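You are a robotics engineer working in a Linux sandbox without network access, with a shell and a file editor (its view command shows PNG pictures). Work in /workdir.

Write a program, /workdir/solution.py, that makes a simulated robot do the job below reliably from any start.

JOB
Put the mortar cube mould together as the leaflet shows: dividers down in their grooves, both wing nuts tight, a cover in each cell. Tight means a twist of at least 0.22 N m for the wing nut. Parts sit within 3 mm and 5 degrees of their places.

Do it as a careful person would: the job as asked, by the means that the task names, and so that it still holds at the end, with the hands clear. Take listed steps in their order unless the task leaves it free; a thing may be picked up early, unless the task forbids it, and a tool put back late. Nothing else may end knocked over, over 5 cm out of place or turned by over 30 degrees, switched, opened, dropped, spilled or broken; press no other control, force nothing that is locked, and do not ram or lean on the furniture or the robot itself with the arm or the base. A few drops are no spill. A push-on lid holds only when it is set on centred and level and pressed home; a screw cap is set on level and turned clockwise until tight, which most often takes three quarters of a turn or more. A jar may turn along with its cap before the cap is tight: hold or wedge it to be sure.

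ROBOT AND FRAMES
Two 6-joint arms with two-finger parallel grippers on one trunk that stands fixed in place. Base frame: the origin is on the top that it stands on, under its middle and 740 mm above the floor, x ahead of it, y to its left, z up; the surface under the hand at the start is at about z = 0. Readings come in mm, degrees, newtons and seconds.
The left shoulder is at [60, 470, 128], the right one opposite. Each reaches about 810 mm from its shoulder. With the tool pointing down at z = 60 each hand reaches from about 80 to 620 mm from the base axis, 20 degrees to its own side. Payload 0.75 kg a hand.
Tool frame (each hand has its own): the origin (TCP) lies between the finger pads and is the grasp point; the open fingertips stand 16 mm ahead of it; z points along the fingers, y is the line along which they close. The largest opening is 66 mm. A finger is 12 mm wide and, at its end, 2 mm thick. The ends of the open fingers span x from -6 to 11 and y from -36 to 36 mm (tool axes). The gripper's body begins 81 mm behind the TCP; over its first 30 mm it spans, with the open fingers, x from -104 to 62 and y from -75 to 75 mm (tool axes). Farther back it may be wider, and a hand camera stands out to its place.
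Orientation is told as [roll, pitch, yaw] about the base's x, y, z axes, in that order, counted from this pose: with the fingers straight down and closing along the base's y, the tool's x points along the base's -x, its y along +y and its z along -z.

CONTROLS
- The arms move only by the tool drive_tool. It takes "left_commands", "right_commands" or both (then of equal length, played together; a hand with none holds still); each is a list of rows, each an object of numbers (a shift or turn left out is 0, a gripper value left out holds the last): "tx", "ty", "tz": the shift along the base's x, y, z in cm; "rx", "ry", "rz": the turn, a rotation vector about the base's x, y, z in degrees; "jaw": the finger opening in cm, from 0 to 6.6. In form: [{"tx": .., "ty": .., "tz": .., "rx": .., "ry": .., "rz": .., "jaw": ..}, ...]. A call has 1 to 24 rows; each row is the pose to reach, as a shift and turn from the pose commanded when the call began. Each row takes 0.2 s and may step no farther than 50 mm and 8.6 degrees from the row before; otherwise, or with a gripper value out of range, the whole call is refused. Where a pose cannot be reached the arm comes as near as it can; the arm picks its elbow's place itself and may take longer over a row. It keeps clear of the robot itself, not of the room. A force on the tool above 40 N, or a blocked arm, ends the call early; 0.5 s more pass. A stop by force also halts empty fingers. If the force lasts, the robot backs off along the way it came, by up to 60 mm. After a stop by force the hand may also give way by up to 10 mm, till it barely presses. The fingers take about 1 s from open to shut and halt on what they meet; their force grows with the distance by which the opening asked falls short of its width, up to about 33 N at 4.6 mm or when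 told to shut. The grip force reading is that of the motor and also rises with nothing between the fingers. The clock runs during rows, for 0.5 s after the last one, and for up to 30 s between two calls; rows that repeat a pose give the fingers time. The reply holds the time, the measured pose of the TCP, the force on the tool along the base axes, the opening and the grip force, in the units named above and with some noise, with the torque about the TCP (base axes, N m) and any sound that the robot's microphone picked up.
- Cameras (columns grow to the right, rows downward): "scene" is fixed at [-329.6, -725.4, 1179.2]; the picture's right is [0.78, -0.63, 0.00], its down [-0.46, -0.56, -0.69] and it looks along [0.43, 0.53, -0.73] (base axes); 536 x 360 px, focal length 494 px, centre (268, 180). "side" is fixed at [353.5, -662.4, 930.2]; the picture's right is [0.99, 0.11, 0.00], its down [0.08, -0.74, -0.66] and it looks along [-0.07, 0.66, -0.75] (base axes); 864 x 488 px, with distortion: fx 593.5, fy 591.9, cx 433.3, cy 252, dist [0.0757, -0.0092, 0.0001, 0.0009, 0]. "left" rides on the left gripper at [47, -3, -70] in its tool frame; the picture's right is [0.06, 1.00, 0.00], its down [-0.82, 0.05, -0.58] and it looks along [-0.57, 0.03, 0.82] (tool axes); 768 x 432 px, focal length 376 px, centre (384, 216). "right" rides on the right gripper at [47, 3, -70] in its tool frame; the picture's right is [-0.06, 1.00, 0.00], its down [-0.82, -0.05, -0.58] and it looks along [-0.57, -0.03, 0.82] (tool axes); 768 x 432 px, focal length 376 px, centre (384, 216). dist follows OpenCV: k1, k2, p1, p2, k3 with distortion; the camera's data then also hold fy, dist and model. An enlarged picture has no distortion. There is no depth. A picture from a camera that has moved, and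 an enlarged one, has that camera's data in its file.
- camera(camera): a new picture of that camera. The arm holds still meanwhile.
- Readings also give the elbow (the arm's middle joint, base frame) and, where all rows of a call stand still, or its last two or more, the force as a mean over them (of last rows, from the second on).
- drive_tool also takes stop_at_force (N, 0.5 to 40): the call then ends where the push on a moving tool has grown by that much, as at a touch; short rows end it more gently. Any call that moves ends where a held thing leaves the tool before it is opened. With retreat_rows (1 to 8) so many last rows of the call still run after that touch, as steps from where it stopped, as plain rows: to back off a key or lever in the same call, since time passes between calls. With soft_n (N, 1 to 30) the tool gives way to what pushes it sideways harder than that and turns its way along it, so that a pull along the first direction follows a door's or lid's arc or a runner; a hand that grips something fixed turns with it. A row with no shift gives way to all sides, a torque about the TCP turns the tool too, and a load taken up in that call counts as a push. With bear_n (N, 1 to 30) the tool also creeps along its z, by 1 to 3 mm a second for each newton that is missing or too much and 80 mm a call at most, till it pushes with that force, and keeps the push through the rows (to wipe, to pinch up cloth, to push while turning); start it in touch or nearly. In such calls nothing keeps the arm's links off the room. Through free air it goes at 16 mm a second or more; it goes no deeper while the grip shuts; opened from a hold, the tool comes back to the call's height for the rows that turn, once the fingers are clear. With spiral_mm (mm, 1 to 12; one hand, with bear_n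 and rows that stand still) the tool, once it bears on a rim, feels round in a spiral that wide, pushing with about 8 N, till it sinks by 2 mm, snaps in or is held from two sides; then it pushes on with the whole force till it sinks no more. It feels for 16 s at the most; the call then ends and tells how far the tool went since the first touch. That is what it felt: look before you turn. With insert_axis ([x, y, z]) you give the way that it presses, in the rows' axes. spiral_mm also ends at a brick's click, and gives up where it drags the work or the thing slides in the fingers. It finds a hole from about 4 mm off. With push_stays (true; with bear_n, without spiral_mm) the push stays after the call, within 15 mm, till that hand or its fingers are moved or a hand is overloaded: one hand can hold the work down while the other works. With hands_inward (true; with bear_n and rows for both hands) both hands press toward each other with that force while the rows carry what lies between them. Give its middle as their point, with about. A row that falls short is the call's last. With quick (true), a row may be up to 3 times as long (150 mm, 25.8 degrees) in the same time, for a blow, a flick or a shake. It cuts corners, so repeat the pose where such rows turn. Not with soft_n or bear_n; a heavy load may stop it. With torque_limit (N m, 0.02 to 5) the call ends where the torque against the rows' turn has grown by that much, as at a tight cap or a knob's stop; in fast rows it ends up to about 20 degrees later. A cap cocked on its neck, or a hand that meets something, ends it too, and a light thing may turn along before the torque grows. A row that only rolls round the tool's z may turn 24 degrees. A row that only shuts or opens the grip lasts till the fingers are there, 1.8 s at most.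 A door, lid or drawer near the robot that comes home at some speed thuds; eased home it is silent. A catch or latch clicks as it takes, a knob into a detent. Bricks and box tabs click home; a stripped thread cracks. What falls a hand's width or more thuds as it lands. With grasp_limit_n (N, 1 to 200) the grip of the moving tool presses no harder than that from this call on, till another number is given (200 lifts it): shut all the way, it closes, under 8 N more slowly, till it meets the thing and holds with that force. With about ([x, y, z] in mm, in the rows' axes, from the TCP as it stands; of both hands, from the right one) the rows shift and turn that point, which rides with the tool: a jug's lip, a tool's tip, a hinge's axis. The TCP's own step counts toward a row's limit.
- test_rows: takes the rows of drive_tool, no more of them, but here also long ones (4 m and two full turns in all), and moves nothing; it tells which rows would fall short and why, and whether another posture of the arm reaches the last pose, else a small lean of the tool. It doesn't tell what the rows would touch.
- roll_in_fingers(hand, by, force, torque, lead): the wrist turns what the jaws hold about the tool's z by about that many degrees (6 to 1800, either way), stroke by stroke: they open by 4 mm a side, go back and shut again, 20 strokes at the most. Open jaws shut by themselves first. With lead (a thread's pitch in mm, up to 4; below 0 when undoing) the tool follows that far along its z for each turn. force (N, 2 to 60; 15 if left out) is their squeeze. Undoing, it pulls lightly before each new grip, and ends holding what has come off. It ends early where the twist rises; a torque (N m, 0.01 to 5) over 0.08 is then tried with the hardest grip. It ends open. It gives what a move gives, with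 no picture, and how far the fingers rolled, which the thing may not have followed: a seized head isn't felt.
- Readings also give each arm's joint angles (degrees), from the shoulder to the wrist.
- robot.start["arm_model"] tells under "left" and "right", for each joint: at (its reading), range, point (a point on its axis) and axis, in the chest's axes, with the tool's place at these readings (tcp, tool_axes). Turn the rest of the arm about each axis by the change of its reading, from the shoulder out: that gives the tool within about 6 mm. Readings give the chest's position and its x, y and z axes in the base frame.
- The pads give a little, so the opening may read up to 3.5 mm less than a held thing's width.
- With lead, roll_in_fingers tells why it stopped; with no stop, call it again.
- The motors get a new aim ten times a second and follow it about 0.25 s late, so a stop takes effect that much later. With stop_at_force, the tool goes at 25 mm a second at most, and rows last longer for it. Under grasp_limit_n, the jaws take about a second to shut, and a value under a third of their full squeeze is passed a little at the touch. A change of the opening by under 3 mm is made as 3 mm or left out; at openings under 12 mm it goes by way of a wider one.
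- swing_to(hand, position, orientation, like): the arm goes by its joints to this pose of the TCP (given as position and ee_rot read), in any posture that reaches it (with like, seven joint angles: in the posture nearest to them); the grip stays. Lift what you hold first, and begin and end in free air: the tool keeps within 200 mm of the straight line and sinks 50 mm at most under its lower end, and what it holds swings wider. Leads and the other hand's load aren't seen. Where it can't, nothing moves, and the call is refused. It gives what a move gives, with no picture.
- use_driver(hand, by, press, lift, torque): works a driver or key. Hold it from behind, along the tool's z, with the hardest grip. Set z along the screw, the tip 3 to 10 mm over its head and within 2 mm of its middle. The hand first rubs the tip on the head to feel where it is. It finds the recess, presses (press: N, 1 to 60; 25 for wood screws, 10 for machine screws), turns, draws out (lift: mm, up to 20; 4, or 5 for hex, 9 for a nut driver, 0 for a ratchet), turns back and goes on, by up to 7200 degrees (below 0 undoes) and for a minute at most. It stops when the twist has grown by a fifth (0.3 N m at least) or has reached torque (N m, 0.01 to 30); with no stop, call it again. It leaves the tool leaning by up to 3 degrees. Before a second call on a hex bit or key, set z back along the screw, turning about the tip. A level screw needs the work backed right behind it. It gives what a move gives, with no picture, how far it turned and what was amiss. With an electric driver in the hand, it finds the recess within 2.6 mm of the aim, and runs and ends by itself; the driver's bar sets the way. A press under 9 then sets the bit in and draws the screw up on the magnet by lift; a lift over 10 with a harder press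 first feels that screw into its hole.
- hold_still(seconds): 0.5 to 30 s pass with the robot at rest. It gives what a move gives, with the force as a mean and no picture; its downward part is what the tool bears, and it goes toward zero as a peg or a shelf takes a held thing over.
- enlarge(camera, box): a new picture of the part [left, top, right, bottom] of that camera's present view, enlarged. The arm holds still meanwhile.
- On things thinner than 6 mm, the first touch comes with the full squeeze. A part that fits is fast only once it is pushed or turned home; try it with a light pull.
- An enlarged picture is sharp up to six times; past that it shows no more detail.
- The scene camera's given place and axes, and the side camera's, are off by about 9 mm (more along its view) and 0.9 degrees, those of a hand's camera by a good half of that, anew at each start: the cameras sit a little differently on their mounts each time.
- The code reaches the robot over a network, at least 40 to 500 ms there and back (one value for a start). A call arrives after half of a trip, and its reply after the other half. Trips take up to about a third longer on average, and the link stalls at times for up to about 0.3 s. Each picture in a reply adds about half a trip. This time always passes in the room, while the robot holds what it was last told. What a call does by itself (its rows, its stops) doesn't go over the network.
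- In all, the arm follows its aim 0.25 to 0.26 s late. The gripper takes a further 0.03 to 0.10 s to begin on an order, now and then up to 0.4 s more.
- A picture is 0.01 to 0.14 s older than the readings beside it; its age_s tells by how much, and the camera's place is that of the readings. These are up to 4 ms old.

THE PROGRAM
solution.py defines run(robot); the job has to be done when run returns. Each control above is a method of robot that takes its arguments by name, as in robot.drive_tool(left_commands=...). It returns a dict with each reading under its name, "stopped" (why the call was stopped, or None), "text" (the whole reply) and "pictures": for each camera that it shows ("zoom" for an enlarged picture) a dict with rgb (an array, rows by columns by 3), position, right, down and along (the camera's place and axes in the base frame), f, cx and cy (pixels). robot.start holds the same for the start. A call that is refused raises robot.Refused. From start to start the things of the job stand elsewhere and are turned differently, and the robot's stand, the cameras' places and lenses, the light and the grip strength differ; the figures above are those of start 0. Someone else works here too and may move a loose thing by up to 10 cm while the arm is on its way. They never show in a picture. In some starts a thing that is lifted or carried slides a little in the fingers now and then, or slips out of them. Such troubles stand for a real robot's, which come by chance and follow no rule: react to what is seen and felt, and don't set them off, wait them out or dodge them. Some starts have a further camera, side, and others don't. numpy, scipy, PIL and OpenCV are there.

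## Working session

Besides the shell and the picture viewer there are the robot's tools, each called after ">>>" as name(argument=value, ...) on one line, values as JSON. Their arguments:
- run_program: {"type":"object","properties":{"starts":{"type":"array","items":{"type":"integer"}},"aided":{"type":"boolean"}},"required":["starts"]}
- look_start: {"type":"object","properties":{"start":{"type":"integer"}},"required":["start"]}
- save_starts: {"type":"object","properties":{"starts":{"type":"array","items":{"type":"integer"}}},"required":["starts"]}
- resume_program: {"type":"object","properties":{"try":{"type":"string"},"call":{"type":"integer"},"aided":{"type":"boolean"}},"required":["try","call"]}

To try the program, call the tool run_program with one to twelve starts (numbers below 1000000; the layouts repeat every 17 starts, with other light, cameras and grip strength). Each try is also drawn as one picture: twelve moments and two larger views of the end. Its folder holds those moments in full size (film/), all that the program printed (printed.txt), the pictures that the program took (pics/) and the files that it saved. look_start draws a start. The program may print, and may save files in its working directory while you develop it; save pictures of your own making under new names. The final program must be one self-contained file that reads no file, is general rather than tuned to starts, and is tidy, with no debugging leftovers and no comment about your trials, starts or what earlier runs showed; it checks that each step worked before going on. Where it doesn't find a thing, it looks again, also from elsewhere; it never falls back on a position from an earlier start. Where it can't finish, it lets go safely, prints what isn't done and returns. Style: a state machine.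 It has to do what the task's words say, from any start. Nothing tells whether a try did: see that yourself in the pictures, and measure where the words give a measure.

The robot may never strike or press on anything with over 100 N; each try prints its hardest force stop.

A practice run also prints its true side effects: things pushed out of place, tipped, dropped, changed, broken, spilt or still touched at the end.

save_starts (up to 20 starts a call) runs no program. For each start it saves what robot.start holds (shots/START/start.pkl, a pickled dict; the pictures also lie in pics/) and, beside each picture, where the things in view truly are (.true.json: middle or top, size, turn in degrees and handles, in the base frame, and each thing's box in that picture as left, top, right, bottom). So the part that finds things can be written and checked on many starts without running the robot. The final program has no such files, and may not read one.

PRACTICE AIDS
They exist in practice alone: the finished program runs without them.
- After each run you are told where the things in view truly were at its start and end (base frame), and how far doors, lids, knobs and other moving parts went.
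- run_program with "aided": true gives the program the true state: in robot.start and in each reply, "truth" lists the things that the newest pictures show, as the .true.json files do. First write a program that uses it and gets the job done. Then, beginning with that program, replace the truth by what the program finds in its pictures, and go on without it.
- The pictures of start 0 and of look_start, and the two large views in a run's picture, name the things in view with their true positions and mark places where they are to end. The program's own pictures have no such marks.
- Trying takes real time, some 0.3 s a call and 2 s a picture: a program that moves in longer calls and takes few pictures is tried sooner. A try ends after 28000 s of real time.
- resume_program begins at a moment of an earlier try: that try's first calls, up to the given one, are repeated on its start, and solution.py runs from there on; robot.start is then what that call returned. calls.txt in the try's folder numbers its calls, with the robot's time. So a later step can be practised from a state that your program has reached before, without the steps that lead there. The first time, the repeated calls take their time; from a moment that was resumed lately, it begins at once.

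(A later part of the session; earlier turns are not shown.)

```bash
cd /workdir; cat src/i_job.py
```

```text
# ---------------------------------------------------------------- the job


class State(Enum):
    SURVEY = auto()
    CALIBRATE = auto()
    CHOOSE = auto()
    SEEK = auto()
    REACH = auto()
    GRASP = auto()
    CARRY = auto()
    SET_DOWN = auto()
    INSERT = auto()
    RELEASE = auto()
    TIGHTEN = auto()
    RECOVER = auto()
    INSPECT = auto()
    DONE = auto()


class Job:
    """The state machine. Each state is the method of its name, which gives the next state."""

    PATIENCE = 12
    RUN_DOWN = 1750.0
    HOLD_DOUBT = np.array([1, 0.7, 1, 1.2, 2, 1.2])

    def __init__(self, robot):
        self.robot, self.bench = robot, Bench(robot)
        self.steps = leaflet_steps(self.bench.plate, self.bench.all(WALL))
        self.move, self.wrenches, self.tightened = None, {}, 0
        self.setbacks, self.failed, self.sought = 0, [], []
        self.surveyed = self.inspected = False

    def run(self):
        state = State.SURVEY
        while state is not State.DONE:
            try:
                state = getattr(self, state.name.lower())()
            except (Trouble, self.robot.Refused) as trouble:
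                print("%s: %s" % (state.name.lower(), trouble))
                self.setbacks += 1
                state = State.RECOVER if self.setbacks < self.PATIENCE + 5 else State.DONE
        self.finish()

    @property
    def open_seats(self):
        """The empty seats of the first step that has any."""
        return next((empty for step in self.steps if (empty := self.empty(step))), [])

    def empty(self, seats):
        return [seat for seat in seats if not any(part.seat is seat for part in self.bench.kit)]

    @property
    def tight(self):
        return self.tightened == 3

    def progress(self):
        self.setbacks, self.failed, self.sought = 0, [], []

    def survey(self):
        """Find the kit with the scene camera."""
        bench = self.bench
        for arm in bench.arms:
            arm.find_camera()
        bench.park()
        view = bench.overview()
        for _ in range(2):
            bench.find_leaflet(view)
            bench.discover(view, far=True)
            bench.align_scene([view], free=True)
        self.surveyed = True
        return State.CHOOSE

    def calibrate(self):
        """Learn where a hand truly is from looks at the kit in many postures."""
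        bench = self.bench
        arm = next(arm for arm in bench.arms if not arm.calibration.ready)
        plate = np.array([330.0, 80, 0]) if bench.plate.lost else bench.plate.T[:3, 3]
        side = np.array([360, 100 + 290 * arm.side, 0])
        for share, roll, distance in ((0, 0, 330), (0.5, -50, 330), (1, 0, 330), (0, 70, 280), (1, 140, 280),
                                      (0, -70, 260), (1, -130, 260)):
            if bench.gaze([arm], plate + share * (side - plate), roll, distance):
                view = bench.look(arm)
                if arm.calibration.sightings:
                    bench.discover(view)
        if not arm.calibration.ready:
            raise Trouble("the %s hand's pictures do not fit the kit" % arm.name)
        bench.park()
        bench.align_scene([bench.scene_view(plate, zoom) for zoom in (2.5, 5)], free=False)
        return State.CHOOSE

    def choose(self):
        """Decide what is to be done next."""
        bench, seats = self.bench, self.open_seats
        if self.setbacks >= self.PATIENCE:
            return State.DONE
        if not self.surveyed:
            return State.SURVEY
        if not all(arm.calibration.ready for arm in bench.arms):
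            return State.CALIBRATE
        if any(part not in self.sought for part in bench.missing()):
            return State.SEEK
        if not seats:
            return State.DONE if self.inspected else State.INSPECT
        if seats[0].shape is COVER and not self.tight:
            return State.TIGHTEN
        parts = [p for p in bench.all(seats[0].shape) if not (p.seat or p.lost or bench.plate.lost)]
        self.sought = self.sought if parts else []
        self.plan([Planner(bench, part) for part in parts], seats)
        return State.REACH

    def plan(self, planners, seats):
        """Take the cheapest Move that is in reach; one that has failed counts as dearer."""
        def cost(move):
            return move.cost + 2 * sum(move.arm is old.arm and move.part is old.part
                                       and angle(move.grip.T[:3, 1], old.grip.T[:3, 1]) < 20 for old in self.failed)

        shape = (seats or [self.move.part])[0].shape
        upright = [UPRIGHT] + LEANING.get(shape, [])
        for rests, dearest in (([], 8), (upright, 25), (upright + FALLEN.get(shape, []), np.inf)):
            moves = sorted((move for planner in planners for move in planner.moves(seats, rests)), key=cost)
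            for move in moves[:30]:
                if cost(move) < dearest and move.in_reach(self.bench):
                    self.move = move
                    return
        raise Trouble("no way is found to take a %s to its place" % shape.name)

    def seek(self):
        """Look for lost parts: where they were, with the scene camera, and then all over the table."""
        bench = self.bench

        def look_at(point, roll=0, distance=330):
            arms = sorted(bench.arms, key=lambda arm: norm(point - arm.shoulder))
            if bench.missing() and (arm := bench.gaze(arms, point, roll, distance)):
                return bench.look(arm)

        for part, (roll, distance) in itertools.product(bench.missing(), ((0, 290), (70, 240), (-70, 240))):
            if part.lost and part.T[0, 3] < 1000 and (view := look_at(part.middle * [1, 1, 0], roll, distance)):
                if part.lost and part.handled:
                    bench.rummage(view, part)
                bench.discover(view)
        if bench.missing():
            bench.park()
            bench.discover(bench.overview(), far=True)
        for roll, y, x in itertools.product((0, 70, -70), (-220, 0, 220, 440), (200, 440)):
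            if view := look_at(np.array([x, y, 0.0]), roll):
                bench.discover(view)
        self.sought = bench.missing()
        self.setbacks += 3 * bool(self.sought)
        return State.CHOOSE

    def reach(self):
        """Bring the open hand before the part and look at it from there."""
        bench, move = self.bench, self.move
        before = move.part.T
        bench.travel(move.arm, move.taking(APPROACH), move.grip.opening)
        view = bench.look(move.arm, move.part, move.part.doubt(1.5, 1.5), scene=move.part.pose.sigma.all())
        if move.part.support < 0.72:
            lost = move.part.lost
            bench.mark(move.part, True)
            bench.discover(view, least=max(move.part.support + 0.05, 0.52))
            bench.mark(move.part, lost and move.part.lost)
        if move.part.lost:
            raise Trouble("the %s is not where it was" % move.part.shape.name)
        off = step_between(before, move.part.T)
        if norm(off[:3]) > 5 or norm(off[3:]) > 6:
            raise Trouble("the %s has moved" % move.part.shape.name)
        return State.GRASP

    def grasp(self):
        """Shut the fingers on the part and lift it."""
        move = self.move
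        arm, part = move.arm, move.part
        self.failed.append(move)
        arm.slide(move.taking(12), 100)
        arm.settle(move.taking(12), 1.2, 2)
        arm.slide(move.taking(), 50)
        arm.settle(move.taking(), 1.5, 2)
        if norm(arm.miss(move.taking())[0]) > 4:
            raise Trouble("the fingers do not get round the %s" % part.shape.name)
        if move.rise:
            arm.slide(shifted(move.taking(), -Z * 3), 15, relax=False, free=False)
        arm.grip(0)
        arm.wait()
        if not arm.grips(move.grip.width):
            raise Trouble("the fingers have missed the %s" % part.shape.name)
        self.failed.pop()
        lift = 60 if part.on is self.bench.plate.pose else 25
        arm.held, part.handled = part, True
        if self.wrenches.pop(part, None):
            self.tightened = 0
        part.put(shifted(arm.T, -Z * move.rise) @ inv(move.grip.T), 2 * self.HOLD_DOUBT, arm.hand, inv(move.grip.T @ frame(PAD)))
        arm.slide(shifted(arm.T, Z * lift), 60)
        return State.CARRY

    def watch(self, planned=True):
        """See how the part sits in the hand; it has to sit much as the Move was planned for."""
        move = self.move
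        doubt = np.maximum(move.part.pose.doubt, self.HOLD_DOUBT * (1 if planned else 2))
        self.bench.look(move.arm, move.part, doubt, scene=True)
        if move.part.lost or not move.arm.grips(move.grip.width):
            raise Trouble("the %s is not seen in the hand" % move.part.shape.name)
        off = step_between(move.grip.T, move.hold)
        if planned and max(norm(off[:3]), norm(off[3:])) > 8:
            raise Trouble("the %s has slid in the fingers" % move.part.shape.name)

    def carry(self):
        """Plan anew from the hold that the hand has got, and bring the part over its place."""
        bench = self.bench
        self.watch(planned=False)
        down = self.setbacks >= self.PATIENCE or sum(old.part is self.move.part for old in self.failed) % 3 == 2
        self.plan([Planner(bench, self.move.part, self.move)], [] if down else self.open_seats)
        move = self.move
        bench.travel(move.arm, move.setting(move.seat.depth + 12))
        self.watch()
        return State.INSERT if move.seat.on else State.SET_DOWN

    def set_down(self):
        """Stand the part on the table, to take it anew from there."""
        move = self.move
        move.arm.slide(move.setting(5), 50, relax=False)
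        move.arm.slide(move.setting(-1.5), 15, relax=False, free=False)
        return State.RELEASE

    def insert(self):
        """Lower the part into its seat, and feel round where it stays up."""
        move = self.move
        for attempt, aside in enumerate(0.9 * np.array([(0, 0), (0, 0), (0, 0), (1, 0), (-1, 0), (0, 1), (0, -1)])):
            self.line_up(aside)
            if (move.part.shape is not DIVIDER or self.probe(aside, 3.5 + attempt / 2)) and self.lower(aside):
                return State.RELEASE
            move.arm.slide(shifted(move.arm.T, Z * 4), 20)
            self.watch()
        self.failed.append(move)
        raise Trouble("the %s does not go down" % move.part.shape.name)

    def line_up(self, aside):
        """Bring the part just over its seat. The joints are most exact in small steps that go on the same way."""
        move = self.move
        for within in (0.9, 1.0, 1.2, 1.5):
            for height in (11, 7.5, 4.5, 2):
                move.arm.slide(move.setting(move.seat.depth + height, aside), 30, relax=False)
                if height == 7.5:
                    self.watch()
            twist = np.radians(wrap(yaw_of(move.part.T) - yaw_of(move.place))) * move.part.shape.radius
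            if np.hypot(norm(move.off[:2] - aside), twist) < within:
                return

    def probe(self, aside, depth):
        """Dip a part with blunt edges by a few mm, so that it hardly presses if it catches. True when it has entered."""
        move = self.move
        move.arm.slide(move.setting(move.seat.depth - depth, aside), 15, relax=False, free=False)
        self.watch(planned=False)
        return move.foot.max() < move.seat.depth - 1.1

    def lower(self, aside):
        """Go down by stages for as long as the part follows. True when it is home, or will slide there."""
        move = self.move
        end = move.early or -4
        for height in [*np.arange(min(move.seat.depth, move.foot.max()) - 7, end + 4, -16), end, end - 2]:
            move.arm.slide(move.setting(height, aside), 20, relax=False, free=False)
            self.watch(planned=False)
            top, upright = move.foot.max(), angle(move.part.T[:3, 2], Z) < 5
            if top > max(height, 0) + 5.5 or not upright or height <= end and top < max(end, 0) + 3:
                break
        return top < move.seat.guided and upright

    def release(self):
        """Let go, back off and see whether the part sits right."""
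        bench, move = self.bench, self.move
        arm, part, seat = move.arm, move.part, move.seat
        arm.relax()
        if seat.on and move.foot.max() > 4:
            self.jog()
        arm.grip(move.grip.opening)
        arm.held = None
        if seat.on:
            part.put(move.place, (1, 1, 1.5, 1.2, 1.2, 1.5), seat.on)
        else:
            part.lay(move.place, 3, 4)
        arm.slide(arm.T @ frame(-Z * APPROACH), 60)
        bench.look(arm, part, part.pose.sigma, scene=bool(seat.on))
        if not seat.on:
            self.setbacks += 1
        elif seat.takes(part):
            print("a %s is in place" % part.shape.name)
            self.progress()
        else:
            self.failed.append(move)
            raise Trouble("the %s does not sit right" % part.shape.name)
        return State.CHOOSE

    def jog(self):
        """Rock a part that is not yet down between loose fingers, so that it slips off any edge that it rests on."""
        arm, middle = self.move.arm, self.move.arm.T
        arm.grip(self.move.grip.width + 4)
        for side in (1, -1, 1, 0):
            arm.slide(middle @ frame(Y * 4 * side), 20, free=False)

    def tighten(self):
        """One stroke at a nut. The collar rocks, so the first nut is run down before either is made tight."""
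        for nut in self.bench.all(NUT):
            self.wrenches[nut] = self.wrenches.get(nut) or Wrench(self.bench, nut)
        first, second = self.wrenches.values()
        if first.turned < self.RUN_DOWN - 20 and not self.tightened:
            if first.stroke(min(self.RUN_DOWN - first.turned, 180)):
                first.turned = self.RUN_DOWN
            return State.CHOOSE
        wrench = (second, first, second)[self.tightened]
        if wrench.stroke():
            print("a wing nut is tight after %.1f turns" % (wrench.turned / 360))
            self.tightened += 1
            self.progress()
        elif wrench.turned > 2 * self.RUN_DOWN:
            raise Trouble("a wing nut does not get tight")
        return State.CHOOSE

    def recover(self):
        """Get the hands free after a trouble, and go on with the part if it is still held."""
        bench, move = self.bench, self.move
        for arm in bench.arms:
            arm.wait()
            if arm.held and arm.grips(move.grip.width):
                bench.mark(arm.held, False)
                over = move.seat.depth + 12 - move.foot.min() if norm(move.off[:2]) < 30 and move.seat.on else 0
                arm.slide(shifted(arm.T, Z * max(over, 8)), 40)
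                return State.CARRY
            if arm.held:
                arm.held.lay(arm.held.T, 5, 5)
                bench.mark(arm.held, True)
                arm.held = None
            if arm.jaw == 0:
                arm.grip(move.grip.opening)
            if min(bench.terrain().hand_room(arm.T, arm.gap)) < 12:
                arm.slide(arm.T @ frame(-Z * 35), 60)
        return State.CHOOSE

    def inspect(self):
        """Look at the covers once more, now that all is together."""
        bench = self.bench
        arm = bench.gaze(bench.arms, bench.plate.T[:3, 3] + Z * WALL_TOP, 0, 240)
        for cover in bench.all(COVER) if arm else ():
            seat = cover.seat
            bench.look(arm, cover, (1, 1, 1.5, 1.2, 1.2, 1.5), scene=True)
            if not seat.takes(cover):
                raise Trouble("a cover does not sit right")
        self.inspected = True
        return State.CHOOSE

    def finish(self):
        """Let go of what is held, take the hands away and tell what is left."""
        try:
            for arm in self.bench.arms:
                if arm.held:
                    arm.slide(shifted(arm.T, -Z * arm.held.T[2, 3]), 25, free=False, expect_stop=True, stop_at_force=12)
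                    arm.grip(self.move.grip.opening)
                    arm.held = None
                    arm.slide(shifted(arm.T, Z * 60), 60)
            self.bench.park()
        except (Trouble, self.robot.Refused) as trouble:
            print("finish: %s" % trouble)
        left = [seat.shape.name for step in self.steps for seat in self.empty(step)]
        left += [] if self.tight else ["tightening the wing nuts"]
        print("Not done: " + ", ".join(left) if left else "The mould is together.")


def run(robot):
    Job(robot).run()
```

```bash
cd /workdir; cat src/e_bench.py
```

```text
# ---------------------------------------------------------------- what stands on the bench


class Part(Body):
    """A thing at its pose on the table, on another thing or in a hand.

    A lost part keeps the pose where it was last thought to be.
    """

    def __init__(self, shape):
        self.shape, self.pose = shape, Pose(UPRIGHT, (0, 0))
        self.put(frame(X * 5000), (0, 0))
        self.lost, self.handled, self.seat, self.support = True, False, None, 0.0

    def put(self, T, sigma, on=None, rest=UPRIGHT):
        """T is told in the base frame; on carries it from now on, and sigma is told for T before the step rest."""
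        self.on = on
        self.pose.expect((inv(on.T) if on else np.eye(4)) @ T @ inv(rest), sigma)
        self.chain = (on, self.pose, rest) if on else (self.pose, rest)

    def lay(self, T, shift, twist):
        """Put it on the table under T, with so many mm and degrees of doubt. A nut on its side may have rolled."""
        T, rest = settled(self.shape, T)
        sigma, self.seat = flatly(shift, twist), None
        if self.shape is NUT and abs(rest[2, 2]) < 0.1:
            sigma[4], rest = 7, shifted(rest, -Z * rest[2, 3])
        self.put(T, sigma, rest=rest)

    def leave(self, T):
        """Put it at T, where it has fallen: on the table if that agrees, and else free in all ways."""
        self.lay(T, 2, 2)
        if np.abs(carry(self.T, self.shape.points) - carry(T, self.shape.points))[:, 2].max() > 3:
            self.put(T, (2, 3), rest=frame(-self.shape.middle))

    def likelier(self, T):
        """T, or the pose upside down that looks the same, whichever is more like the pose that it had."""
        if self.shape in REVERSIBLE and 2 * T[2, 2] + T[:3, 0] @ self.T[:3, 0] < 0:
            return T @ frame(2 * self.shape.middle, spin(Y, 180))
        return T

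    def doubt(self, shift, twist):
        """Its present doubt, but so many mm and degrees at least in the ways that it can move."""
        return np.maximum(self.pose.doubt, np.repeat([shift, twist], 3)) * (self.pose.sigma > 0)


class Terrain:
    """The height of everything on the bench, as maps that are grown by some margins."""

    CELL, CORNER, SIZE = 1.5, np.array([-120.0, -640.0]), (640, 950)
    MARGINS = np.array([1.5, 4.5, 12.0, 24.0])

    def __init__(self, bodies):
        height, maps, grown = np.full(self.SIZE[::-1], -99, np.float32), [], 0
        for points in sorted((carry(b.T, s.points) for b in bodies for s in b.shape.solids), key=lambda p: p[:, 2].max()):
            outline = cv2.convexHull(((points[:, :2] - self.CORNER) / self.CELL * 16).astype(np.int32))
            cv2.fillConvexPoly(height, outline, float(points[:, 2].max()), shift=4)
        for margin in self.MARGINS:
            across = 2 * round((margin - grown) / self.CELL) + 1
            height, grown = cv2.dilate(height, cv2.getStructuringElement(cv2.MORPH_ELLIPSE, (across, across))), margin
            maps.append(height + 0.8 * margin)
        self.maps = np.stack(maps, -1).reshape(-1, len(maps))

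    def _over(self, poses, points):
        """Batch by batch: the heights of the points at these poses, and those of the maps under them."""
        points = np.c_[points, np.ones(len(points))].T.astype(np.float32)
        for some in np.array_split(poses.reshape(-1, 4, 4).astype(np.float32), poses.size // 8000 + 1):
            x, y, z = np.moveaxis(some[:, :3] @ points, 1, 0)
            column, row = ((((v - corner) / self.CELL + 0.5).astype(np.int32)).clip(0, size - 1)
                           for v, corner, size in zip((x, y), self.CORNER, self.SIZE))
            yield z, self.maps[row * self.SIZE[0] + column]

    def room(self, poses, points):
        """For each pose: the widest margin that the points keep from everything, and their least height."""
        rooms = [(np.r_[0, self.MARGINS][(z[..., None] > maps).all(1).sum(1)], z.min(1)) for z, maps in self._over(poses, points)]
        return np.concatenate(rooms, 1).reshape(2, *poses.shape[:-2])

    def rise(self, hands, opening):
        """By how much each hand has to be raised for its fingers to be just clear of what is under them."""
        return np.concatenate([(maps[..., 0].clip(1.2) + 0.1 - z).max(1).clip(0)
                               for z, maps in self._over(hands, finger_skin(opening))])

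    def hand_room(self, hands, opening):
        """The margins of the fingers and of the palm, with the table counted in."""
        margin, lowest = self.room(hands, finger_skin(opening))
        return margin * (lowest > 0.5), np.minimum(*self.room(hands, PALM.skin))


class Bench:
    """The robot's knowledge of the things around it, and the looks that keep it true."""

    AREA = (30, -380), (680, 620)

    def __init__(self, robot):
        self.robot, self.arms = robot, [Arm(robot, "left"), Arm(robot, "right")]
        self.kit = [Part(shape) for shape, count in KIT.items() for _ in range(count)]
        (self.plate,), (rack,) = self.all(PLATE), self.all(RACK)
        for divider, x in zip(self.all(DIVIDER), RACK_SLOTS):
            divider.put(rack.T @ flat(x, 0, 0, RACK_FLOOR), (0.5, 1, 0.2, 0.2, 1, 0.5), rack.pose)
        self.leaflet, self.extent = None, np.array([(60.0, -200), (540, 575)])
        self.scene = robot.camera(camera="scene")["pictures"]["scene"]
        self.overhead = Pose(camera_frame(self.scene), (11, 0.7))

    def all(self, shape):
        return [p for p in self.kit if p.shape is shape]

    def group(self, part):
        """A part and what it carries."""
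        return [part] + [p for p in self.kit if p.on is part.pose]

    def missing(self):
        """The lost parts, without those that are lost with what carries them."""
        lost = [p for p in self.kit if p.lost]
        return [p for p in lost if not any(p.on is other.pose for other in lost)]

    def mark(self, part, lost):
        for member in self.group(part):
            member.lost = lost
        if not lost:
            self.take_in(part)

    def take_in(self, body):
        """Count the table as free up to where this body stands."""
        points = np.vstack([self.extent, carry(body.T, body.shape.points)[:, :2]])
        self.extent = np.array([points.min(0), points.max(0)])

    def fixtures(self):
        shift = np.mean([arm.calibration.shift for arm in self.arms], 0)
        return [Body(STAND, frame(shift))] + [self.leaflet] * bool(self.leaflet)

    def borders(self):
        """What may stand beyond the kit: the room's walls, and other work to the right."""
        right, (back, left) = self.extent[0, 1] - 18, self.extent[1] + 18
        foot = self.leaflet.T[0, 3] if self.leaflet else back
        blocks = [((-200, left, 0), (1000, 1000, 900)), ((back, -1000, 0), (1000, 1000, 900)),
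                  ((150, -1000, 0), (back, right, 60)), ((150, -1000, 0), (back, right - 100, 100)),
                  ((foot, -1000, 0), (1000, right - 60, 300))]
        return [Body(block_shape(low, high), UPRIGHT) for low, high in blocks]

    def terrain(self, but=None):
        away = [but] + [arm.held for arm in self.arms]
        return Terrain([p for p in self.kit if p not in away] + self.fixtures() + self.borders())

    def furnish(self, view, through=None):
        """Tell a view what stands in it; through is the arm whose camera it is."""
        view.bodies, view.screens = list(self.kit), self.fixtures()
        for arm in self.arms:
            hand = gripper(arm.hand, arm.gap)
            view.screens += hand[:2] if arm is through else hand + arm.limbs()
        return view

    def hand_view(self, arm):
        return self.furnish(View(self.robot.camera(camera=arm.name)["pictures"][arm.name], arm.hand, arm.mount), arm)

    def enlarged(self, low, high):
        return self.robot.enlarge(camera="scene", box=[*map(float, low), *map(float, high)])["pictures"]["zoom"]

    def scene_view(self, point, zoom):
        """An enlarged picture of the scene camera round a point."""
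        whole = View(self.scene, self.overhead)
        half = whole.size / zoom / 2
        middle = whole.project(point)[0].clip(half, whole.size - half)
        return self.furnish(View(self.enlarged(middle - half, middle + half), self.overhead))

    def overview(self):
        """All that the scene camera sees, put together from nine enlarged pictures at one exposure."""
        whole = self.robot.camera(camera="scene")["pictures"]["scene"]["rgb"]
        height, width = whole.shape[:2]
        rgb, third = cv2.resize(whole, None, fx=3, fy=3).astype(np.float32), np.array([width, height]) / 3
        for i, j in itertools.product((2, 1, 0), repeat=2):
            tile, patch = self.enlarged(third * (i, j), third * (i + 1, j + 1)), rgb[j * height:, i * width:][:height, :width]
            patch[:] = tile["rgb"] * np.median((patch + 1) / (tile["rgb"] + 1.0), (0, 1))
        return self.furnish(View(tile | {"rgb": rgb}, self.overhead))

    def find_leaflet(self, view):
        """Find the leaflet on its stand, which is in the way of hands and cameras."""
        self.leaflet = None
        self.furnish(view).bodies = []
        for _, T in Search(view, *self.AREA).guesses(Pattern([(LEAFLET, UPRIGHT)], 360), 1):
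            pose = Pose(T, flatly(8, 1))
            view.bodies = [Body(LEAFLET, pose)]
            Fit([view], [pose])
            self.leaflet = Body(LEAFLET, pose.T)
            self.take_in(self.leaflet)
        self.furnish(view)

    def fits_in(self, body):
        """Whether a body keeps out of all the parts whose places are known."""
        return all(body.distance(p) > -2 and norm(body.middle - p.middle) > 5 for p in self.kit
                   if not p.lost and norm(body.middle - p.middle) < body.shape.radius + p.shape.radius)

    def discover(self, view, far=False, least=0.52):
        """Find lost parts on the table that a view supports at least so well.

        From far off, a place where one was missed is passed over.
        """
        if not self.missing():
            return
        view.bodies = [p for p in self.kit if not p.lost]
        search = Search(view, *self.AREA)
        for shape in KIT:
            wanted = [p for p in self.missing() if p.shape is shape]
            missed, finds = [p.middle for p in wanted if far], []
            rests = unlike(shape, rests_of(shape)) if any(p.handled for p in wanted) else LAID_OUT[shape]
            for rest in rests if wanted else ():
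                members = [(p.shape, rest @ inv(wanted[0].T) @ p.T) for p in self.group(wanted[0])]
                pattern = Pattern(members, shape.period if rest is UPRIGHT and len(members) == 1 else 360)
                finds += [(weight, T @ rest) for weight, T in search.finds(pattern, len(wanted) + 3, least)]
            for _, T in sorted(finds, key=lambda find: -find[0]):
                found = Body(shape, T)
                if wanted and self.fits_in(found) and all(norm(found.middle - place) > 8 for place in missed):
                    part = min(wanted, key=lambda p: norm(p.middle - found.middle))
                    wanted.remove(part)
                    part.lay(part.likelier(T), 2.5, 2)
                    self.mark(part, False)
                    for member in self.group(part):
                        search.cover(member)

    def rummage(self, view, part):
        """Find a lost part near where it was, however it lies and whatever it lies on."""
        shape, known = part.shape, [p for p in self.kit if not p.lost]
        view.bodies = [p for p in known if p.shape is shape]
        search = Search(view, part.middle[:2] - 100, part.middle[:2] + 100)
        guesses = [(score, T @ raised) for tumble in tumbles_of(shape) for height in (4, 45)
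                   for raised in [shifted(tumble, Z * height)]
                   for score, T in search.guesses(Pattern([(shape, raised)], 360), 2)]
        views, finds = [copy.copy(view), self.scene_view(part.middle, 3.5)], []
        for view in views:
            view.screens = view.screens + known
        for _, T in sorted(guesses, key=lambda guess: -guess[0])[:24]:
            pose = Pose(T @ frame(shape.middle), (4, 9))
            ray = Pose(frame(R=views[0].T[:3, :3]), (0, 0, 12, 0, 0, 0))
            body = Body(shape, ray, inv(ray.T), pose, frame(-shape.middle))
            for view in views:
                view.bodies = [body]
            fit = Fit(views, [pose, ray], rounds=4)
            support, length = fit.support()
            if support > 0.6 and fit.weakest([body]) > 0.4 and self.fits_in(body):
                finds.append(((support - 0.5) * length, body.T))
        if finds:
            part.leave(part.likelier(max(finds, key=lambda find: find[0])[1]))
            self.mark(part, False)

    def align_scene(self, views, free):
        """Fit the scene camera to the parts, or with free both to each other."""
        parts = [p for p in self.kit if not p.lost]
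        loose = [p for p in parts if free and not p.on]
        for part in loose:
            part.lay(part.T, 12, 2)
        for view in views:
            view.bodies = parts
        self.overhead.expect(self.overhead.T, (11, 0.7) if free else (5, 0.3))
        Fit(views, [self.overhead] + [p.pose for p in loose], rounds=4)
        for part in loose:
            part.lay(part.T, *((0.15, 0.1) if part is self.plate else (2.5, 1.5)))

    def look(self, arm, part=None, doubt=None, scene=False):
        """Fit the hand and the things in sight to new pictures; what they don't bear out counts as lost.

        A part that is asked for may be off by its given doubt or some times more, a loose wall may face
        the other way, and a held part may have swung round between the pads. Gives the hand's view.
        """
        views = [self.hand_view(arm)]
        if scene:
            views.append(self.scene_view(part.middle, 4 if part.shape.radius > 80 else 6))
        shown = [p for p in self.kit if p is part or any(len(Edges(view, p, 12)) > 3 for view in views)]
        known = [p for p in shown if not p.lost]
        before = {p.pose: (p.pose.T, p.doubt(0.15, 0.1)) for p in shown}
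        before[arm.hand] = arm.T, 1.5 * arm.calibration.doubt(arm.q) + np.repeat([0.5, 0.1], 3) * (1 + arm.load / 2)
        guesses = [(0, 0 * Z)] + [(1, 180 * Z)] * (part is not None and part.shape is WALL and not part.on and part.T[2, 2] > 0.9)
        others = [(1.5, 0 * Z), (4, 0 * Z)] + [(2, a * Y) for a in (15, -15, 32, -32, 50, -50) if arm.held]
        trials = []
        for more, swing in guesses + others:
            for pose, (T, sigma) in before.items():
                pose.expect(T, sigma + more * np.repeat([0.7, 0.15], 3) * (pose is arm.hand))
            if part:
                part.pose.expect(part.pose.T @ frame(R=turn(swing)), np.multiply(doubt, 1 + more))
            fit = Fit(views, list(before), rounds=3 if max(arm.hand.sigma) < 5 and not more else 4)
            supports = {p: (*fit.support(self.group(p)), fit.weakest(self.group(p))) for p in shown}
            shares = [fit.support(known)[0]] + ([np.mean(supports[part][::2])] if part else [])
            trials.append((np.mean(shares) - 0.012 * more - 0.001 * abs(swing[1]), shares, supports,
                           {pose: (pose.T, pose.spread) for pose in before}))
            _, shares, supports, after = max(trials, key=lambda trial: trial[0])
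            if len(trials) >= len(guesses) and min(shares) > 0.7 or not known:
                break
        for pose, (T, spread) in after.items():
            pose.T, pose.spread = T, spread
        sure, missing = shares[0] > 0.5, self.missing()
        for p, (support, length, weakest) in supports.items():
            seen, much = support > 0.5 and weakest > 0.33, length > 60 + 1.2 * p.shape.radius
            if not (seen and sure):
                p.pose.expect(*before[p.pose])
            if p is part:
                p.support = min(support, weakest + 0.15)
                self.mark(p, not seen)
            elif much and p in missing and support > 0.65 and weakest > 0.5:
                self.mark(p, False)
            elif much and not p.on and support < 0.3 and arm.calibration.sightings:
                self.mark(p, True)
        hand = arm.hand.T if sure else arm.T
        if sure and not arm.held and arm.hand.doubt[3:].max() < 0.2:
            arm.calibration.learn(arm.q, arm.hand)
        arm.seen_at(hand)
        return views[0]

    def route(self, arm, goal, jaw=None):
        """Take the hand, and what it holds, to these joint angles over everything in the way."""
        terrain, routes = self.terrain(), []
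        points = [finger_skin(max(arm.gap, jaw or 0)), PALM.skin]
        if arm.held:
            points.append(carry(chained(arm.held.chain[1:]), arm.held.shape.skin))

        def room(q):
            margin, lowest = terrain.room(arm.pose_at(q), np.vstack(points))
            return np.minimum(margin, lowest / 2 - 6)

        def climb(q, lift, fold):
            """Up from q; a stretched arm moves its shoulder and its elbow one at a time."""
            flex = max(55 - q[2], 0)
            up, bends = lift + flex / 2, (0, flex, flex + fold) if flex else (fold,)
            return np.clip([q + [0, -up, bend, 0, up - bend, 0] for bend in bends], np.minimum(q, arm.low), arm.high)

        ends = room(np.array([arm.q, goal]))
        for lift, fold in ((0, 0), (6, 0), (12, 0), (20, 0), (20, 12), (30, 0), (35, 20)):
            marks = [arm.q, *climb(arm.q, lift, fold), *climb(goal, lift, fold)[::-1], goal]
            marks = np.vstack([np.linspace(a, b, 8) for a, b in zip(marks, marks[1:])])
            marks[1:, 1] = np.maximum(marks[1:, 1], arm.farthest_back(marks[1:]))
            way = np.r_[0, np.cumsum(arm.duration(marks) + 1e-6)]

            def at(shares):
                return np.array([np.interp(shares * way[-1], way, column) for column in marks.T]).T

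            passed = at(np.linspace(0, 1, int(3 * way[-1]) + 3)[1:-1])
            gone = [np.max(np.abs(passed - q) * [1, 1, 1, 0.5, 0.5, 0.3], 1) for q in (arm.q, goal)]
            wanted = np.min([min(end, 0.4 * end) + degrees - 1 for end, degrees in zip(ends, gone)], 0).clip(max=24)
            routes.append((np.min(room(passed) - wanted), at(arm.eased(way[-1]))))
            if routes[-1][0] >= 0:
                break
        spare, path = max(routes, key=lambda route: route[0])
        if spare < -13:
            raise Trouble("no clear way for the %s hand" % arm.name)
        for leg in np.split(path, [-7]) if len(path) > 24 else [path]:
            arm.follow(leg, jaw)
        if np.abs(arm.q - goal).max() > 2.5:
            arm.slide(arm.pose_at(goal), 50)
        if np.abs(arm.q - goal).max() > 4:
            raise Trouble("the %s hand fell short" % arm.name)

    def park(self, but=None):
        """Take the arms out of each other's way and out of the scene camera's view."""
        for arm in self.arms:
            if arm is not but and np.abs(arm.q - arm.parked).max() > 4:
                self.route(arm, arm.parked)

    def reaches(self, arm, hands):
        self.park(but=arm)
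        return arm.reaches(hands)

    def travel(self, arm, T, jaw=None):
        self.park(but=arm)
        self.route(arm, arm.joints(T), jaw)

    def gaze(self, arms, point, roll=0, distance=330):
        """Bring the camera of one of these arms to face a point, and give that arm; None where none can."""
        terrain = self.terrain()
        for tilt, arm in itertools.product((0, -20, 20, -35, 35), arms):
            x, y, _ = point - arm.shoulder
            R = spin(Z, np.degrees(np.arctan2(y, x))) @ spin(Y, -tilt) @ spin(Z, roll) @ DOWN
            T = frame(point - R @ carry(arm.mount.T, Z * distance), R)
            if arm.room(arm.joints(T)) > 3 and min(terrain.hand_room(T, FULL_OPENING)) >= 24 and self.reaches(arm, [T]):
                self.travel(arm, T, FULL_OPENING)
                return arm
```

```bash
cd /workdir; cp -r src backup/src_0610; cd tools; (OMP_NUM_THREADS=1 python t20.py 0 1 2 3 4 5 6 7 8 > ../view/t20a.txt 2>&1 &) ; (OMP_NUM_THREADS=1 python t20.py 9 10 11 12 13 14 15 16 > ../view/t20b.txt 2>&1 &); cd ..; cat src/b_parts.py src/h_wrench.py
```

```text
# ---------------------------------------------------------------- the kit and the gripper (mm, N)

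PLATE_TOP, PIN_TOP, STUD_TOP = 14.0, 27.5, 97.0
STUD_X, PIN_X, PIN_Y = 126.0, 99.0, 32.0
GROOVES, CELLS = (-84.0, -28.0, 28.0, 84.0), (-56.0, 0.0, 56.0)
WALL_TOP = PLATE_TOP + 50
LUG_TOP = WALL_TOP + 6
SPACER_TOP = LUG_TOP + 20
RACK_FLOOR, RACK_SLOTS = 6.0, (-54.0, -18.0, 18.0, 54.0)
PLUG = 6.0
THREAD_TOP, PITCH = 96.7, 1.25


def plate_shape():
    s = Shape("plate", "grey", period=180)
    s.box((-144.6, -54.6, 0), (144.6, 54.6, PLATE_TOP))
    for a in (-1, 1):
        s.cone(a * STUD_X, 0, PLATE_TOP, 3.95, STUD_TOP - 2, 3.95)
        s.cone(a * STUD_X, 0, STUD_TOP - 2, 3.95, STUD_TOP, 3.1, seen=False)
        s.rim(a * STUD_X, 0, STUD_TOP, 3.1)
        for y in (-PIN_Y, PIN_Y):
            s.cone(a * PIN_X, y, PLATE_TOP, 2.85, PIN_TOP - 3.5, 2.85)
            s.cone(a * PIN_X, y, PIN_TOP - 3.5, 2.85, PIN_TOP, 1.2)
            s.rim(a * PIN_X, y, PIN_TOP, 1.2)
            s.rim(a * PIN_X, y, PLATE_TOP, 2.85, hollow=True)
    return s.finish()


def wall_shape():
    """Its grooves are on its -y side."""
    s = Shape("wall", "grey", 3.8)
    half, thick, groove, floor = 108, 6.95, 3.6, -3.05
    face = [(-half, -thick)]
    for x in GROOVES:
        face += [(x - groove, -thick), (x - groove, floor), (x + groove, floor), (x + groove, -thick)]
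    face += [(half, -thick)]
    s.outline([(x, y, 50) for x, y in face + [(half, thick), (-half, thick)]], Z, 50)
    s.block((-half, floor, 0), (half, thick, 50))
    for (x0, _), (x1, _) in zip(face[::4], face[1::4]):
        s.block((x0, -thick, 0), (x1, 0, 50))
    for x in (-PIN_X, PIN_X):
        s.rim(x, 0, 50, 3.5, bore=True)
    return s.finish()


def divider_shape():
    s = Shape("divider", "brass", 1.0, 180)
    s.box((-2.85, -28.35, 0), (2.85, 28.35, 50))
    return s.finish()


def collar_shape():
    s = Shape("collar", "blue", 1.5, 180)
    (x0, y0), (x1, y1), top, lug = (85.6, 29.5), (89.45, 33.4), 19.8, 5.8
    s.outline([(-x1, -y1, top), (x1, -y1, top), (x1, y1, top), (-x1, y1, top)], Z, top)
    s.outline([(-x0, -y0, top), (-x0, y0, top), (x0, y0, top), (x0, -y0, top)], Z, top)
    for a in (-1, 1):
        s.block((-x1, a * y0, 0), (x1, a * y1, top))
        s.block((a * x0, -y1, 0), (a * x1, y1, top))
        s.box((a * x1, -a * 18, 0), (a * 141, a * 18, lug), skip=(3,))
        s.rim(a * STUD_X, 0, lug, 4.8, bore=True)
        s.edge((a * x1, -18, lug), (a * x1, 18, lug), Z, a * X, hollow=True)
    return s.finish()


def spacer_shape():
    s = Shape("spacer", "dark", 0.2, 0)
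    s.cone(0, 0, 0, 11, 20, 11)
    for z, up in ((0, -1), (20, 1)):
        s.rim(0, 0, z, 11, up)
        s.rim(0, 0, z, 4.4, up, bore=True)
    return s.finish()


def nut_shape():
    """Its wings stand out along x."""
    s = Shape("wing nut", "grey", 0.3, 180)
    s.cone(0, 0, 0, 9.05, 12.35, 9.05)
    for z, up in ((0, -1), (12.35, 1)):
        s.rim(0, 0, z, 9.05, up)
        s.rim(0, 0, z, 4.25, up, bore=True)
    for a in (-1, 1):
        wing = np.array([(a * x, -a * 2.1, z) for x, z in
                         ((8.85, 3), (15.1, 5.75), (21.85, 14.5), (21.8, 24), (14.1, 24), (7.5, 12.35))])
        s.outline(wing, -a * Y, 4.2, skip=(5,))
        s.solids.append(Solid(np.vstack([wing, wing * [1, -1, 1]])))
    return s.finish()


def cover_shape():
    s = Shape("cover", "orange", 0.4, 90)
    s.box((-23.3, -23.3, 0), (23.3, 23.3, PLUG))
    s.box((-26.7, -26.7, PLUG), (26.7, 26.7, 9.7))
    s.cone(0, 0, 9.7, 8.5, 21, 8.5)
    s.cone(0, 0, 24, 10.2, 38, 10.2)
    s.cone(0, 0, 21, 8.5, 40, 9.5, seen=False)
    s.rim(0, 0, 9.7, 8.5, hollow=True)
    s.rim(0, 0, 39.3, 9.5)
    return s.finish()


def rack_shape():
    s = Shape("rack", "wood", period=180)
    s.box((-70, -34.9, 0), (70, 34.9, 5.5))
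    ends = [-70] + [x + a * 4 for x in RACK_SLOTS for a in (-1, 1)] + [70]
    for x0, x1 in zip(ends[::2], ends[1::2]):
        s.box((x0, -34.9, 5.5), (x1, 34.9, 15.5), back=False)
    return s.finish()


def finger_shape(side):
    """In the tool's axes, with its pad at y = 0."""
    s = Shape("finger", "dark")
    front, back, heel, tip, knuckle = np.array(
        [(9, 0, 16), (-0.7, 0, 16), (-23.2, 6.1, -45), (9.1, 1.9, 16), (18.4, 21.5, -30)]) * [1, side, 1]
    s.edge(front, back, -side * Y, Z)
    s.edge(back, heel, -side * Y, -X)
    s.edge(tip, tip + 0.8 * (knuckle - tip), X, side * Y + 0.3 * Z)
    rest = np.array([(-0.7, 1.9, 16), (-23.2, 28, -45), (18, 2, -45), (18, 28, -45)]) * [1, side, 1]
    s.solids.append(Solid(np.vstack([front, back, heel, tip, knuckle, rest])))
    s.block((-23, side * 5, -78), (23, side * 43, -37))
    return s.finish()


def palm_shape():
    s = Shape("palm", "dark")
    s.block((-26, -76, -115), (31, 76, -74))
    s.block((-106, -24, -150), (-26, 24, -82))
    s.block((31, -16, -92), (63, 16, -58))
    s.block((-36, -40, -235), (36, 40, -115))
    return s.finish(13)


def leaflet_shape():
    """Its foot runs along y, and it leans back along x."""
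    s = Shape("leaflet", "white")
    up, half = np.array([152, 0, 262.5]), 213.3 * Y
    s.outline([half, -half, up - half, up + half], unit(np.cross(up, Y)), 2, back=False)
    for share in np.arange(0, 1, 0.05):
        low, high = share * up, (share + 0.05) * up
        s.solids.append(Solid([p + side * half for p in (low, high, low + 4 * X, high + 4 * X) for side in (-1, 1)]))
    s.solids.append(Solid([p + side * half for p in (4 * X, 190 * X, 40 * Z + 190 * X, 40 * Z + 25 * X) for side in (-1, 1)]))
    return s.finish(40)


def stand_shape():
    """The robot's post, which leans back, and the feet of its arms."""
    s = Shape("stand", "dark")
    s.cone(0, 0, 0, 55, 100, 45, seen=False)
    s.solids.append(Solid(np.vstack([corners((x - 30, -30, z), (x + 30, 30, z)) for x, z in ((-10, 100), (-220, 850))])))
    for y in (-470, 470):
        s.cone(60, y, 0, 110, 15, 110, seen=False)
        s.cone(60, y, 0, 65, 170, 65, seen=False)
    return s.finish(200)


def limb_shape(length):
    s = Shape("limb", "dark")
    s.block((-45, -45, -40), (45, 45, length + 45))
    return s.finish(200)


def block_shape(low, high):
    s = Shape("block", "dark")
    s.block(low, high)
    return s.finish(500)


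PLATE, WALL, DIVIDER, COLLAR = plate_shape(), wall_shape(), divider_shape(), collar_shape()
SPACER, NUT, COVER, RACK = spacer_shape(), nut_shape(), cover_shape(), rack_shape()
FINGERS, PALM, LIMB = {side: finger_shape(side) for side in (-1, 1)}, palm_shape(), limb_shape(303)
LEAFLET, STAND = leaflet_shape(), stand_shape()
KIT = {PLATE: 1, COLLAR: 1, COVER: 3, RACK: 1, WALL: 2, NUT: 2, SPACER: 2, DIVIDER: 4}
REVERSIBLE = (WALL, DIVIDER, SPACER)
UPRIGHT = np.eye(4)


def lying(shape, tilts, rolls):
    """Poses of a part that touches the table, rolled about its own z and then tilted about x by these angles."""
    turns = [spin(X, tilt) @ spin(Z, roll) for tilt in tilts for roll in rolls]
    return [frame((0, -R[1] @ shape.middle, -np.min(shape.points @ R[2])), R) for R in turns]


QUARTERS = (0, 90, 180, 270)
# How a part may be found at first, how else it can come to rest, and from which leans it falls upright.
LAID_OUT = {shape: [UPRIGHT] for shape in KIT} | {NUT: [UPRIGHT] + lying(NUT, [90], [0])}
FALLEN = {WALL: lying(WALL, [90], QUARTERS), DIVIDER: lying(DIVIDER, [90], QUARTERS),
          SPACER: lying(SPACER, [90], range(0, 360, 30)),
          COVER: lying(COVER, [120], QUARTERS) + lying(COVER, [180], [0]),
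          NUT: lying(NUT, [90], (15, 165, 195, 345)) + lying(NUT, [119], (0, 180))}
LEANING = {COVER: lying(COVER, (20, 40), QUARTERS), NUT: lying(NUT, (20, 33), (0, 180))}


def rests_of(shape):
    return LAID_OUT[shape] + FALLEN.get(shape, [])


def unlike(shape, poses):
    """Those of the poses that don't merely repeat another by the shape's symmetry."""
    return [T for T in poses if (np.degrees(np.arctan2(*T[2, :2].round(6) + 0.0)) + 0.1) % 360 < max(shape.period, 1)]


def tumbles_of(shape):
    """A coarse grid of all the ways in which a part may lie across other things."""
    poses = [UPRIGHT]
    for tilt in np.arange(22.5, 91 if shape in REVERSIBLE else 181, 22.5):
        poses += lying(shape, [tilt], np.linspace(0, 360, 4 * round(4 * np.sin(np.radians(tilt))) or 1, endpoint=False))
    return [T for T in unlike(shape, poses) if np.max(carry(T, shape.points)[:, 2]) < 140]


def settled(shape, T):
    """The pose that a part takes when it is let go at T on the table, and the rest that it is then in."""
    rest = max(rests_of(shape), key=lambda rest: rest[2, :3] @ T[2, :3])
    return flat(*carry(T, shape.middle)[:2], yaw_of(T @ inv(rest))) @ rest, rest

# ---------------------------------------------------------------- turning a wing nut


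class Wrench:
    """Open fingers that stand astride a nut's wings and turn it by rolling, half a turn for each stroke."""

    GAP, PLAY, LIFT = 29.0, 55.0, 28.0
    TIGHT = 0.5
    ROLL = np.eye(6)[5]

    def __init__(self, bench, nut):
        self.bench, self.nut, self.turned = bench, nut, 0.0
        self.stud = nut.seat.poses[0, :2, 3]
        self.place(yaw_of(nut.pose.T))
        self.arm, self.axis, self.low, self.high = self.stance()

    def place(self, yaw):
        """Put the nut on its stud, as far down as it has been turned."""
        z, plate = max(THREAD_TOP - self.turned / 360 * PITCH, SPACER_TOP), self.bench.plate.pose
        self.nut.put(plate.T @ flat(*self.stud, yaw, z), (0.2, 0.2, 0.5, 0, 0, 10), plate)

    def hands(self, arm, axis, rolls, lift):
        """The hand's poses at these readings of its last joint, so many mm above the wings' middle."""
        across = unit(np.cross(axis, X))
        R = np.c_[np.cross(across, axis), across, axis] @ spin(Z, [0, 180])
        q = arm.joints(frame(self.nut.T[:3, 3] + Z * (17 + 15 * (1 + axis[2]) + lift) - 8 * axis, R)).mean(0)
        return arm.pose_at(q + np.multiply.outer(np.asarray(rolls) - q[5], self.ROLL))

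    def hand(self, roll, lift=0.0):
        return self.hands(self.arm, self.axis, roll, lift)

    def stance(self):
        """The arm, the tool's axis and the span of rolls that leave the most room."""
        terrain, rolls, stances = self.bench.terrain(but=self.nut), np.arange(-162.0, 163, 6), []
        ways = spin(Z, np.arange(0, 360, 30)) @ X
        axes = [-Z] + [spin(way, tilt) @ -Z for tilt in (7, 14, 21, 27, 32, 37) for way in ways]
        for arm, axis in itertools.product(self.bench.arms, axes):
            hands = np.array([self.hands(arm, axis, rolls, lift) for lift in (SPACER_TOP - THREAD_TOP, self.LIFT)])
            strain = arm.strain(arm.joints(hands) * (1 - self.ROLL)).max()
            if np.isfinite(strain):
                fingers, palm = terrain.hand_room(hands, self.GAP)
                runs, count = ndimage.label(((fingers > 1) & (palm > 10)).all(0))
                span = max((rolls[runs == k + 1] for k in range(count)), key=len, default=[0])
                if np.ptp(span) >= 215:
                    cost = (angle(axis, -Z) / 15) ** 2 + 2 * strain + (360 - np.ptp(span)) / 100
                    stances.append((cost, arm, axis, max(span[0], span[-1] - 300), span[-1]))
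        if not stances:
            raise Trouble("no room to turn a wing nut")
        return min(stances, key=lambda stance: stance[0])[1:]

    def square(self):
        """The roll at which the wings run midway between the fingers, and the roll to come down at."""
        rolls = self.low - 35 + np.arange(0, 180, 2)
        roll = rolls[np.argmin(np.abs(self.hand(rolls)[:, :3, 1] @ self.nut.T[:3, 0]))]
        return roll, max(roll + 15, self.low)

    def stroke(self, by=180.0):
        """Turn the nut on by up to so many degrees. True once it is tight."""
        bench, arm, nut = self.bench, self.arm, self.nut
        bench.travel(arm, self.hand(self.square()[1], self.LIFT), self.GAP)
        bench.look(arm, nut, (0.4, 0.4, 1, 0, 0, 12))
        if nut.lost or norm(nut.pose.T[:2, 3] - self.stud) > 3:
            raise Trouble("a wing nut is not seen on its stud")
        self.place(yaw_of(nut.pose.T))
        square, entry = self.square()
        if abs(entry - arm.q[5]) > 40:
            bench.travel(arm, self.hand(entry, self.LIFT))
        arm.slide(self.hand(entry, 20), 60)
        arm.settle(self.hand(entry, 20), 1.2, 2)
        arm.slide(self.hand(entry), 50)
        if arm.miss(self.hand(entry))[0][2] < -4:
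            raise Trouble("the fingers came down on a wing")
        tight = self.roll(min(square + self.PLAY + by, self.high))
        turned = max(arm.q[5] - square - self.PLAY, 0)
        self.turned += turned
        self.place(yaw_of(nut.pose.T) - turned)
        arm.send([arm.aim - 20 * self.ROLL])
        arm.slide(self.hand(arm.q[5], self.LIFT), 100)
        return tight

    def roll(self, end):
        """Roll on to this reading of the last joint, by small steps where it goes hard. True where the nut holds."""
        arm, easy, sweep = self.arm, 3, 360
        for _ in range(60):
            if easy >= 3:
                easy, aim = 0, arm.aim + min(end - arm.q[5], sweep) * self.ROLL
                if not arm.send([aim], expect_stop=True, torque_limit=0.3):
                    sweep = 30
                elif arm.twist < 0.3 and arm.q[5] > end - 5:
                    break
            arm.send([arm.aim + 3 * self.ROLL])
            arm.wait()
            easy = easy + 1 if arm.twist < 0.2 else 0
            if arm.twist > self.TIGHT:
                return True
            if arm.q[5] > end or norm(arm.miss(self.hand(arm.q[5]))[0]) > 7:
                break
        return False
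```

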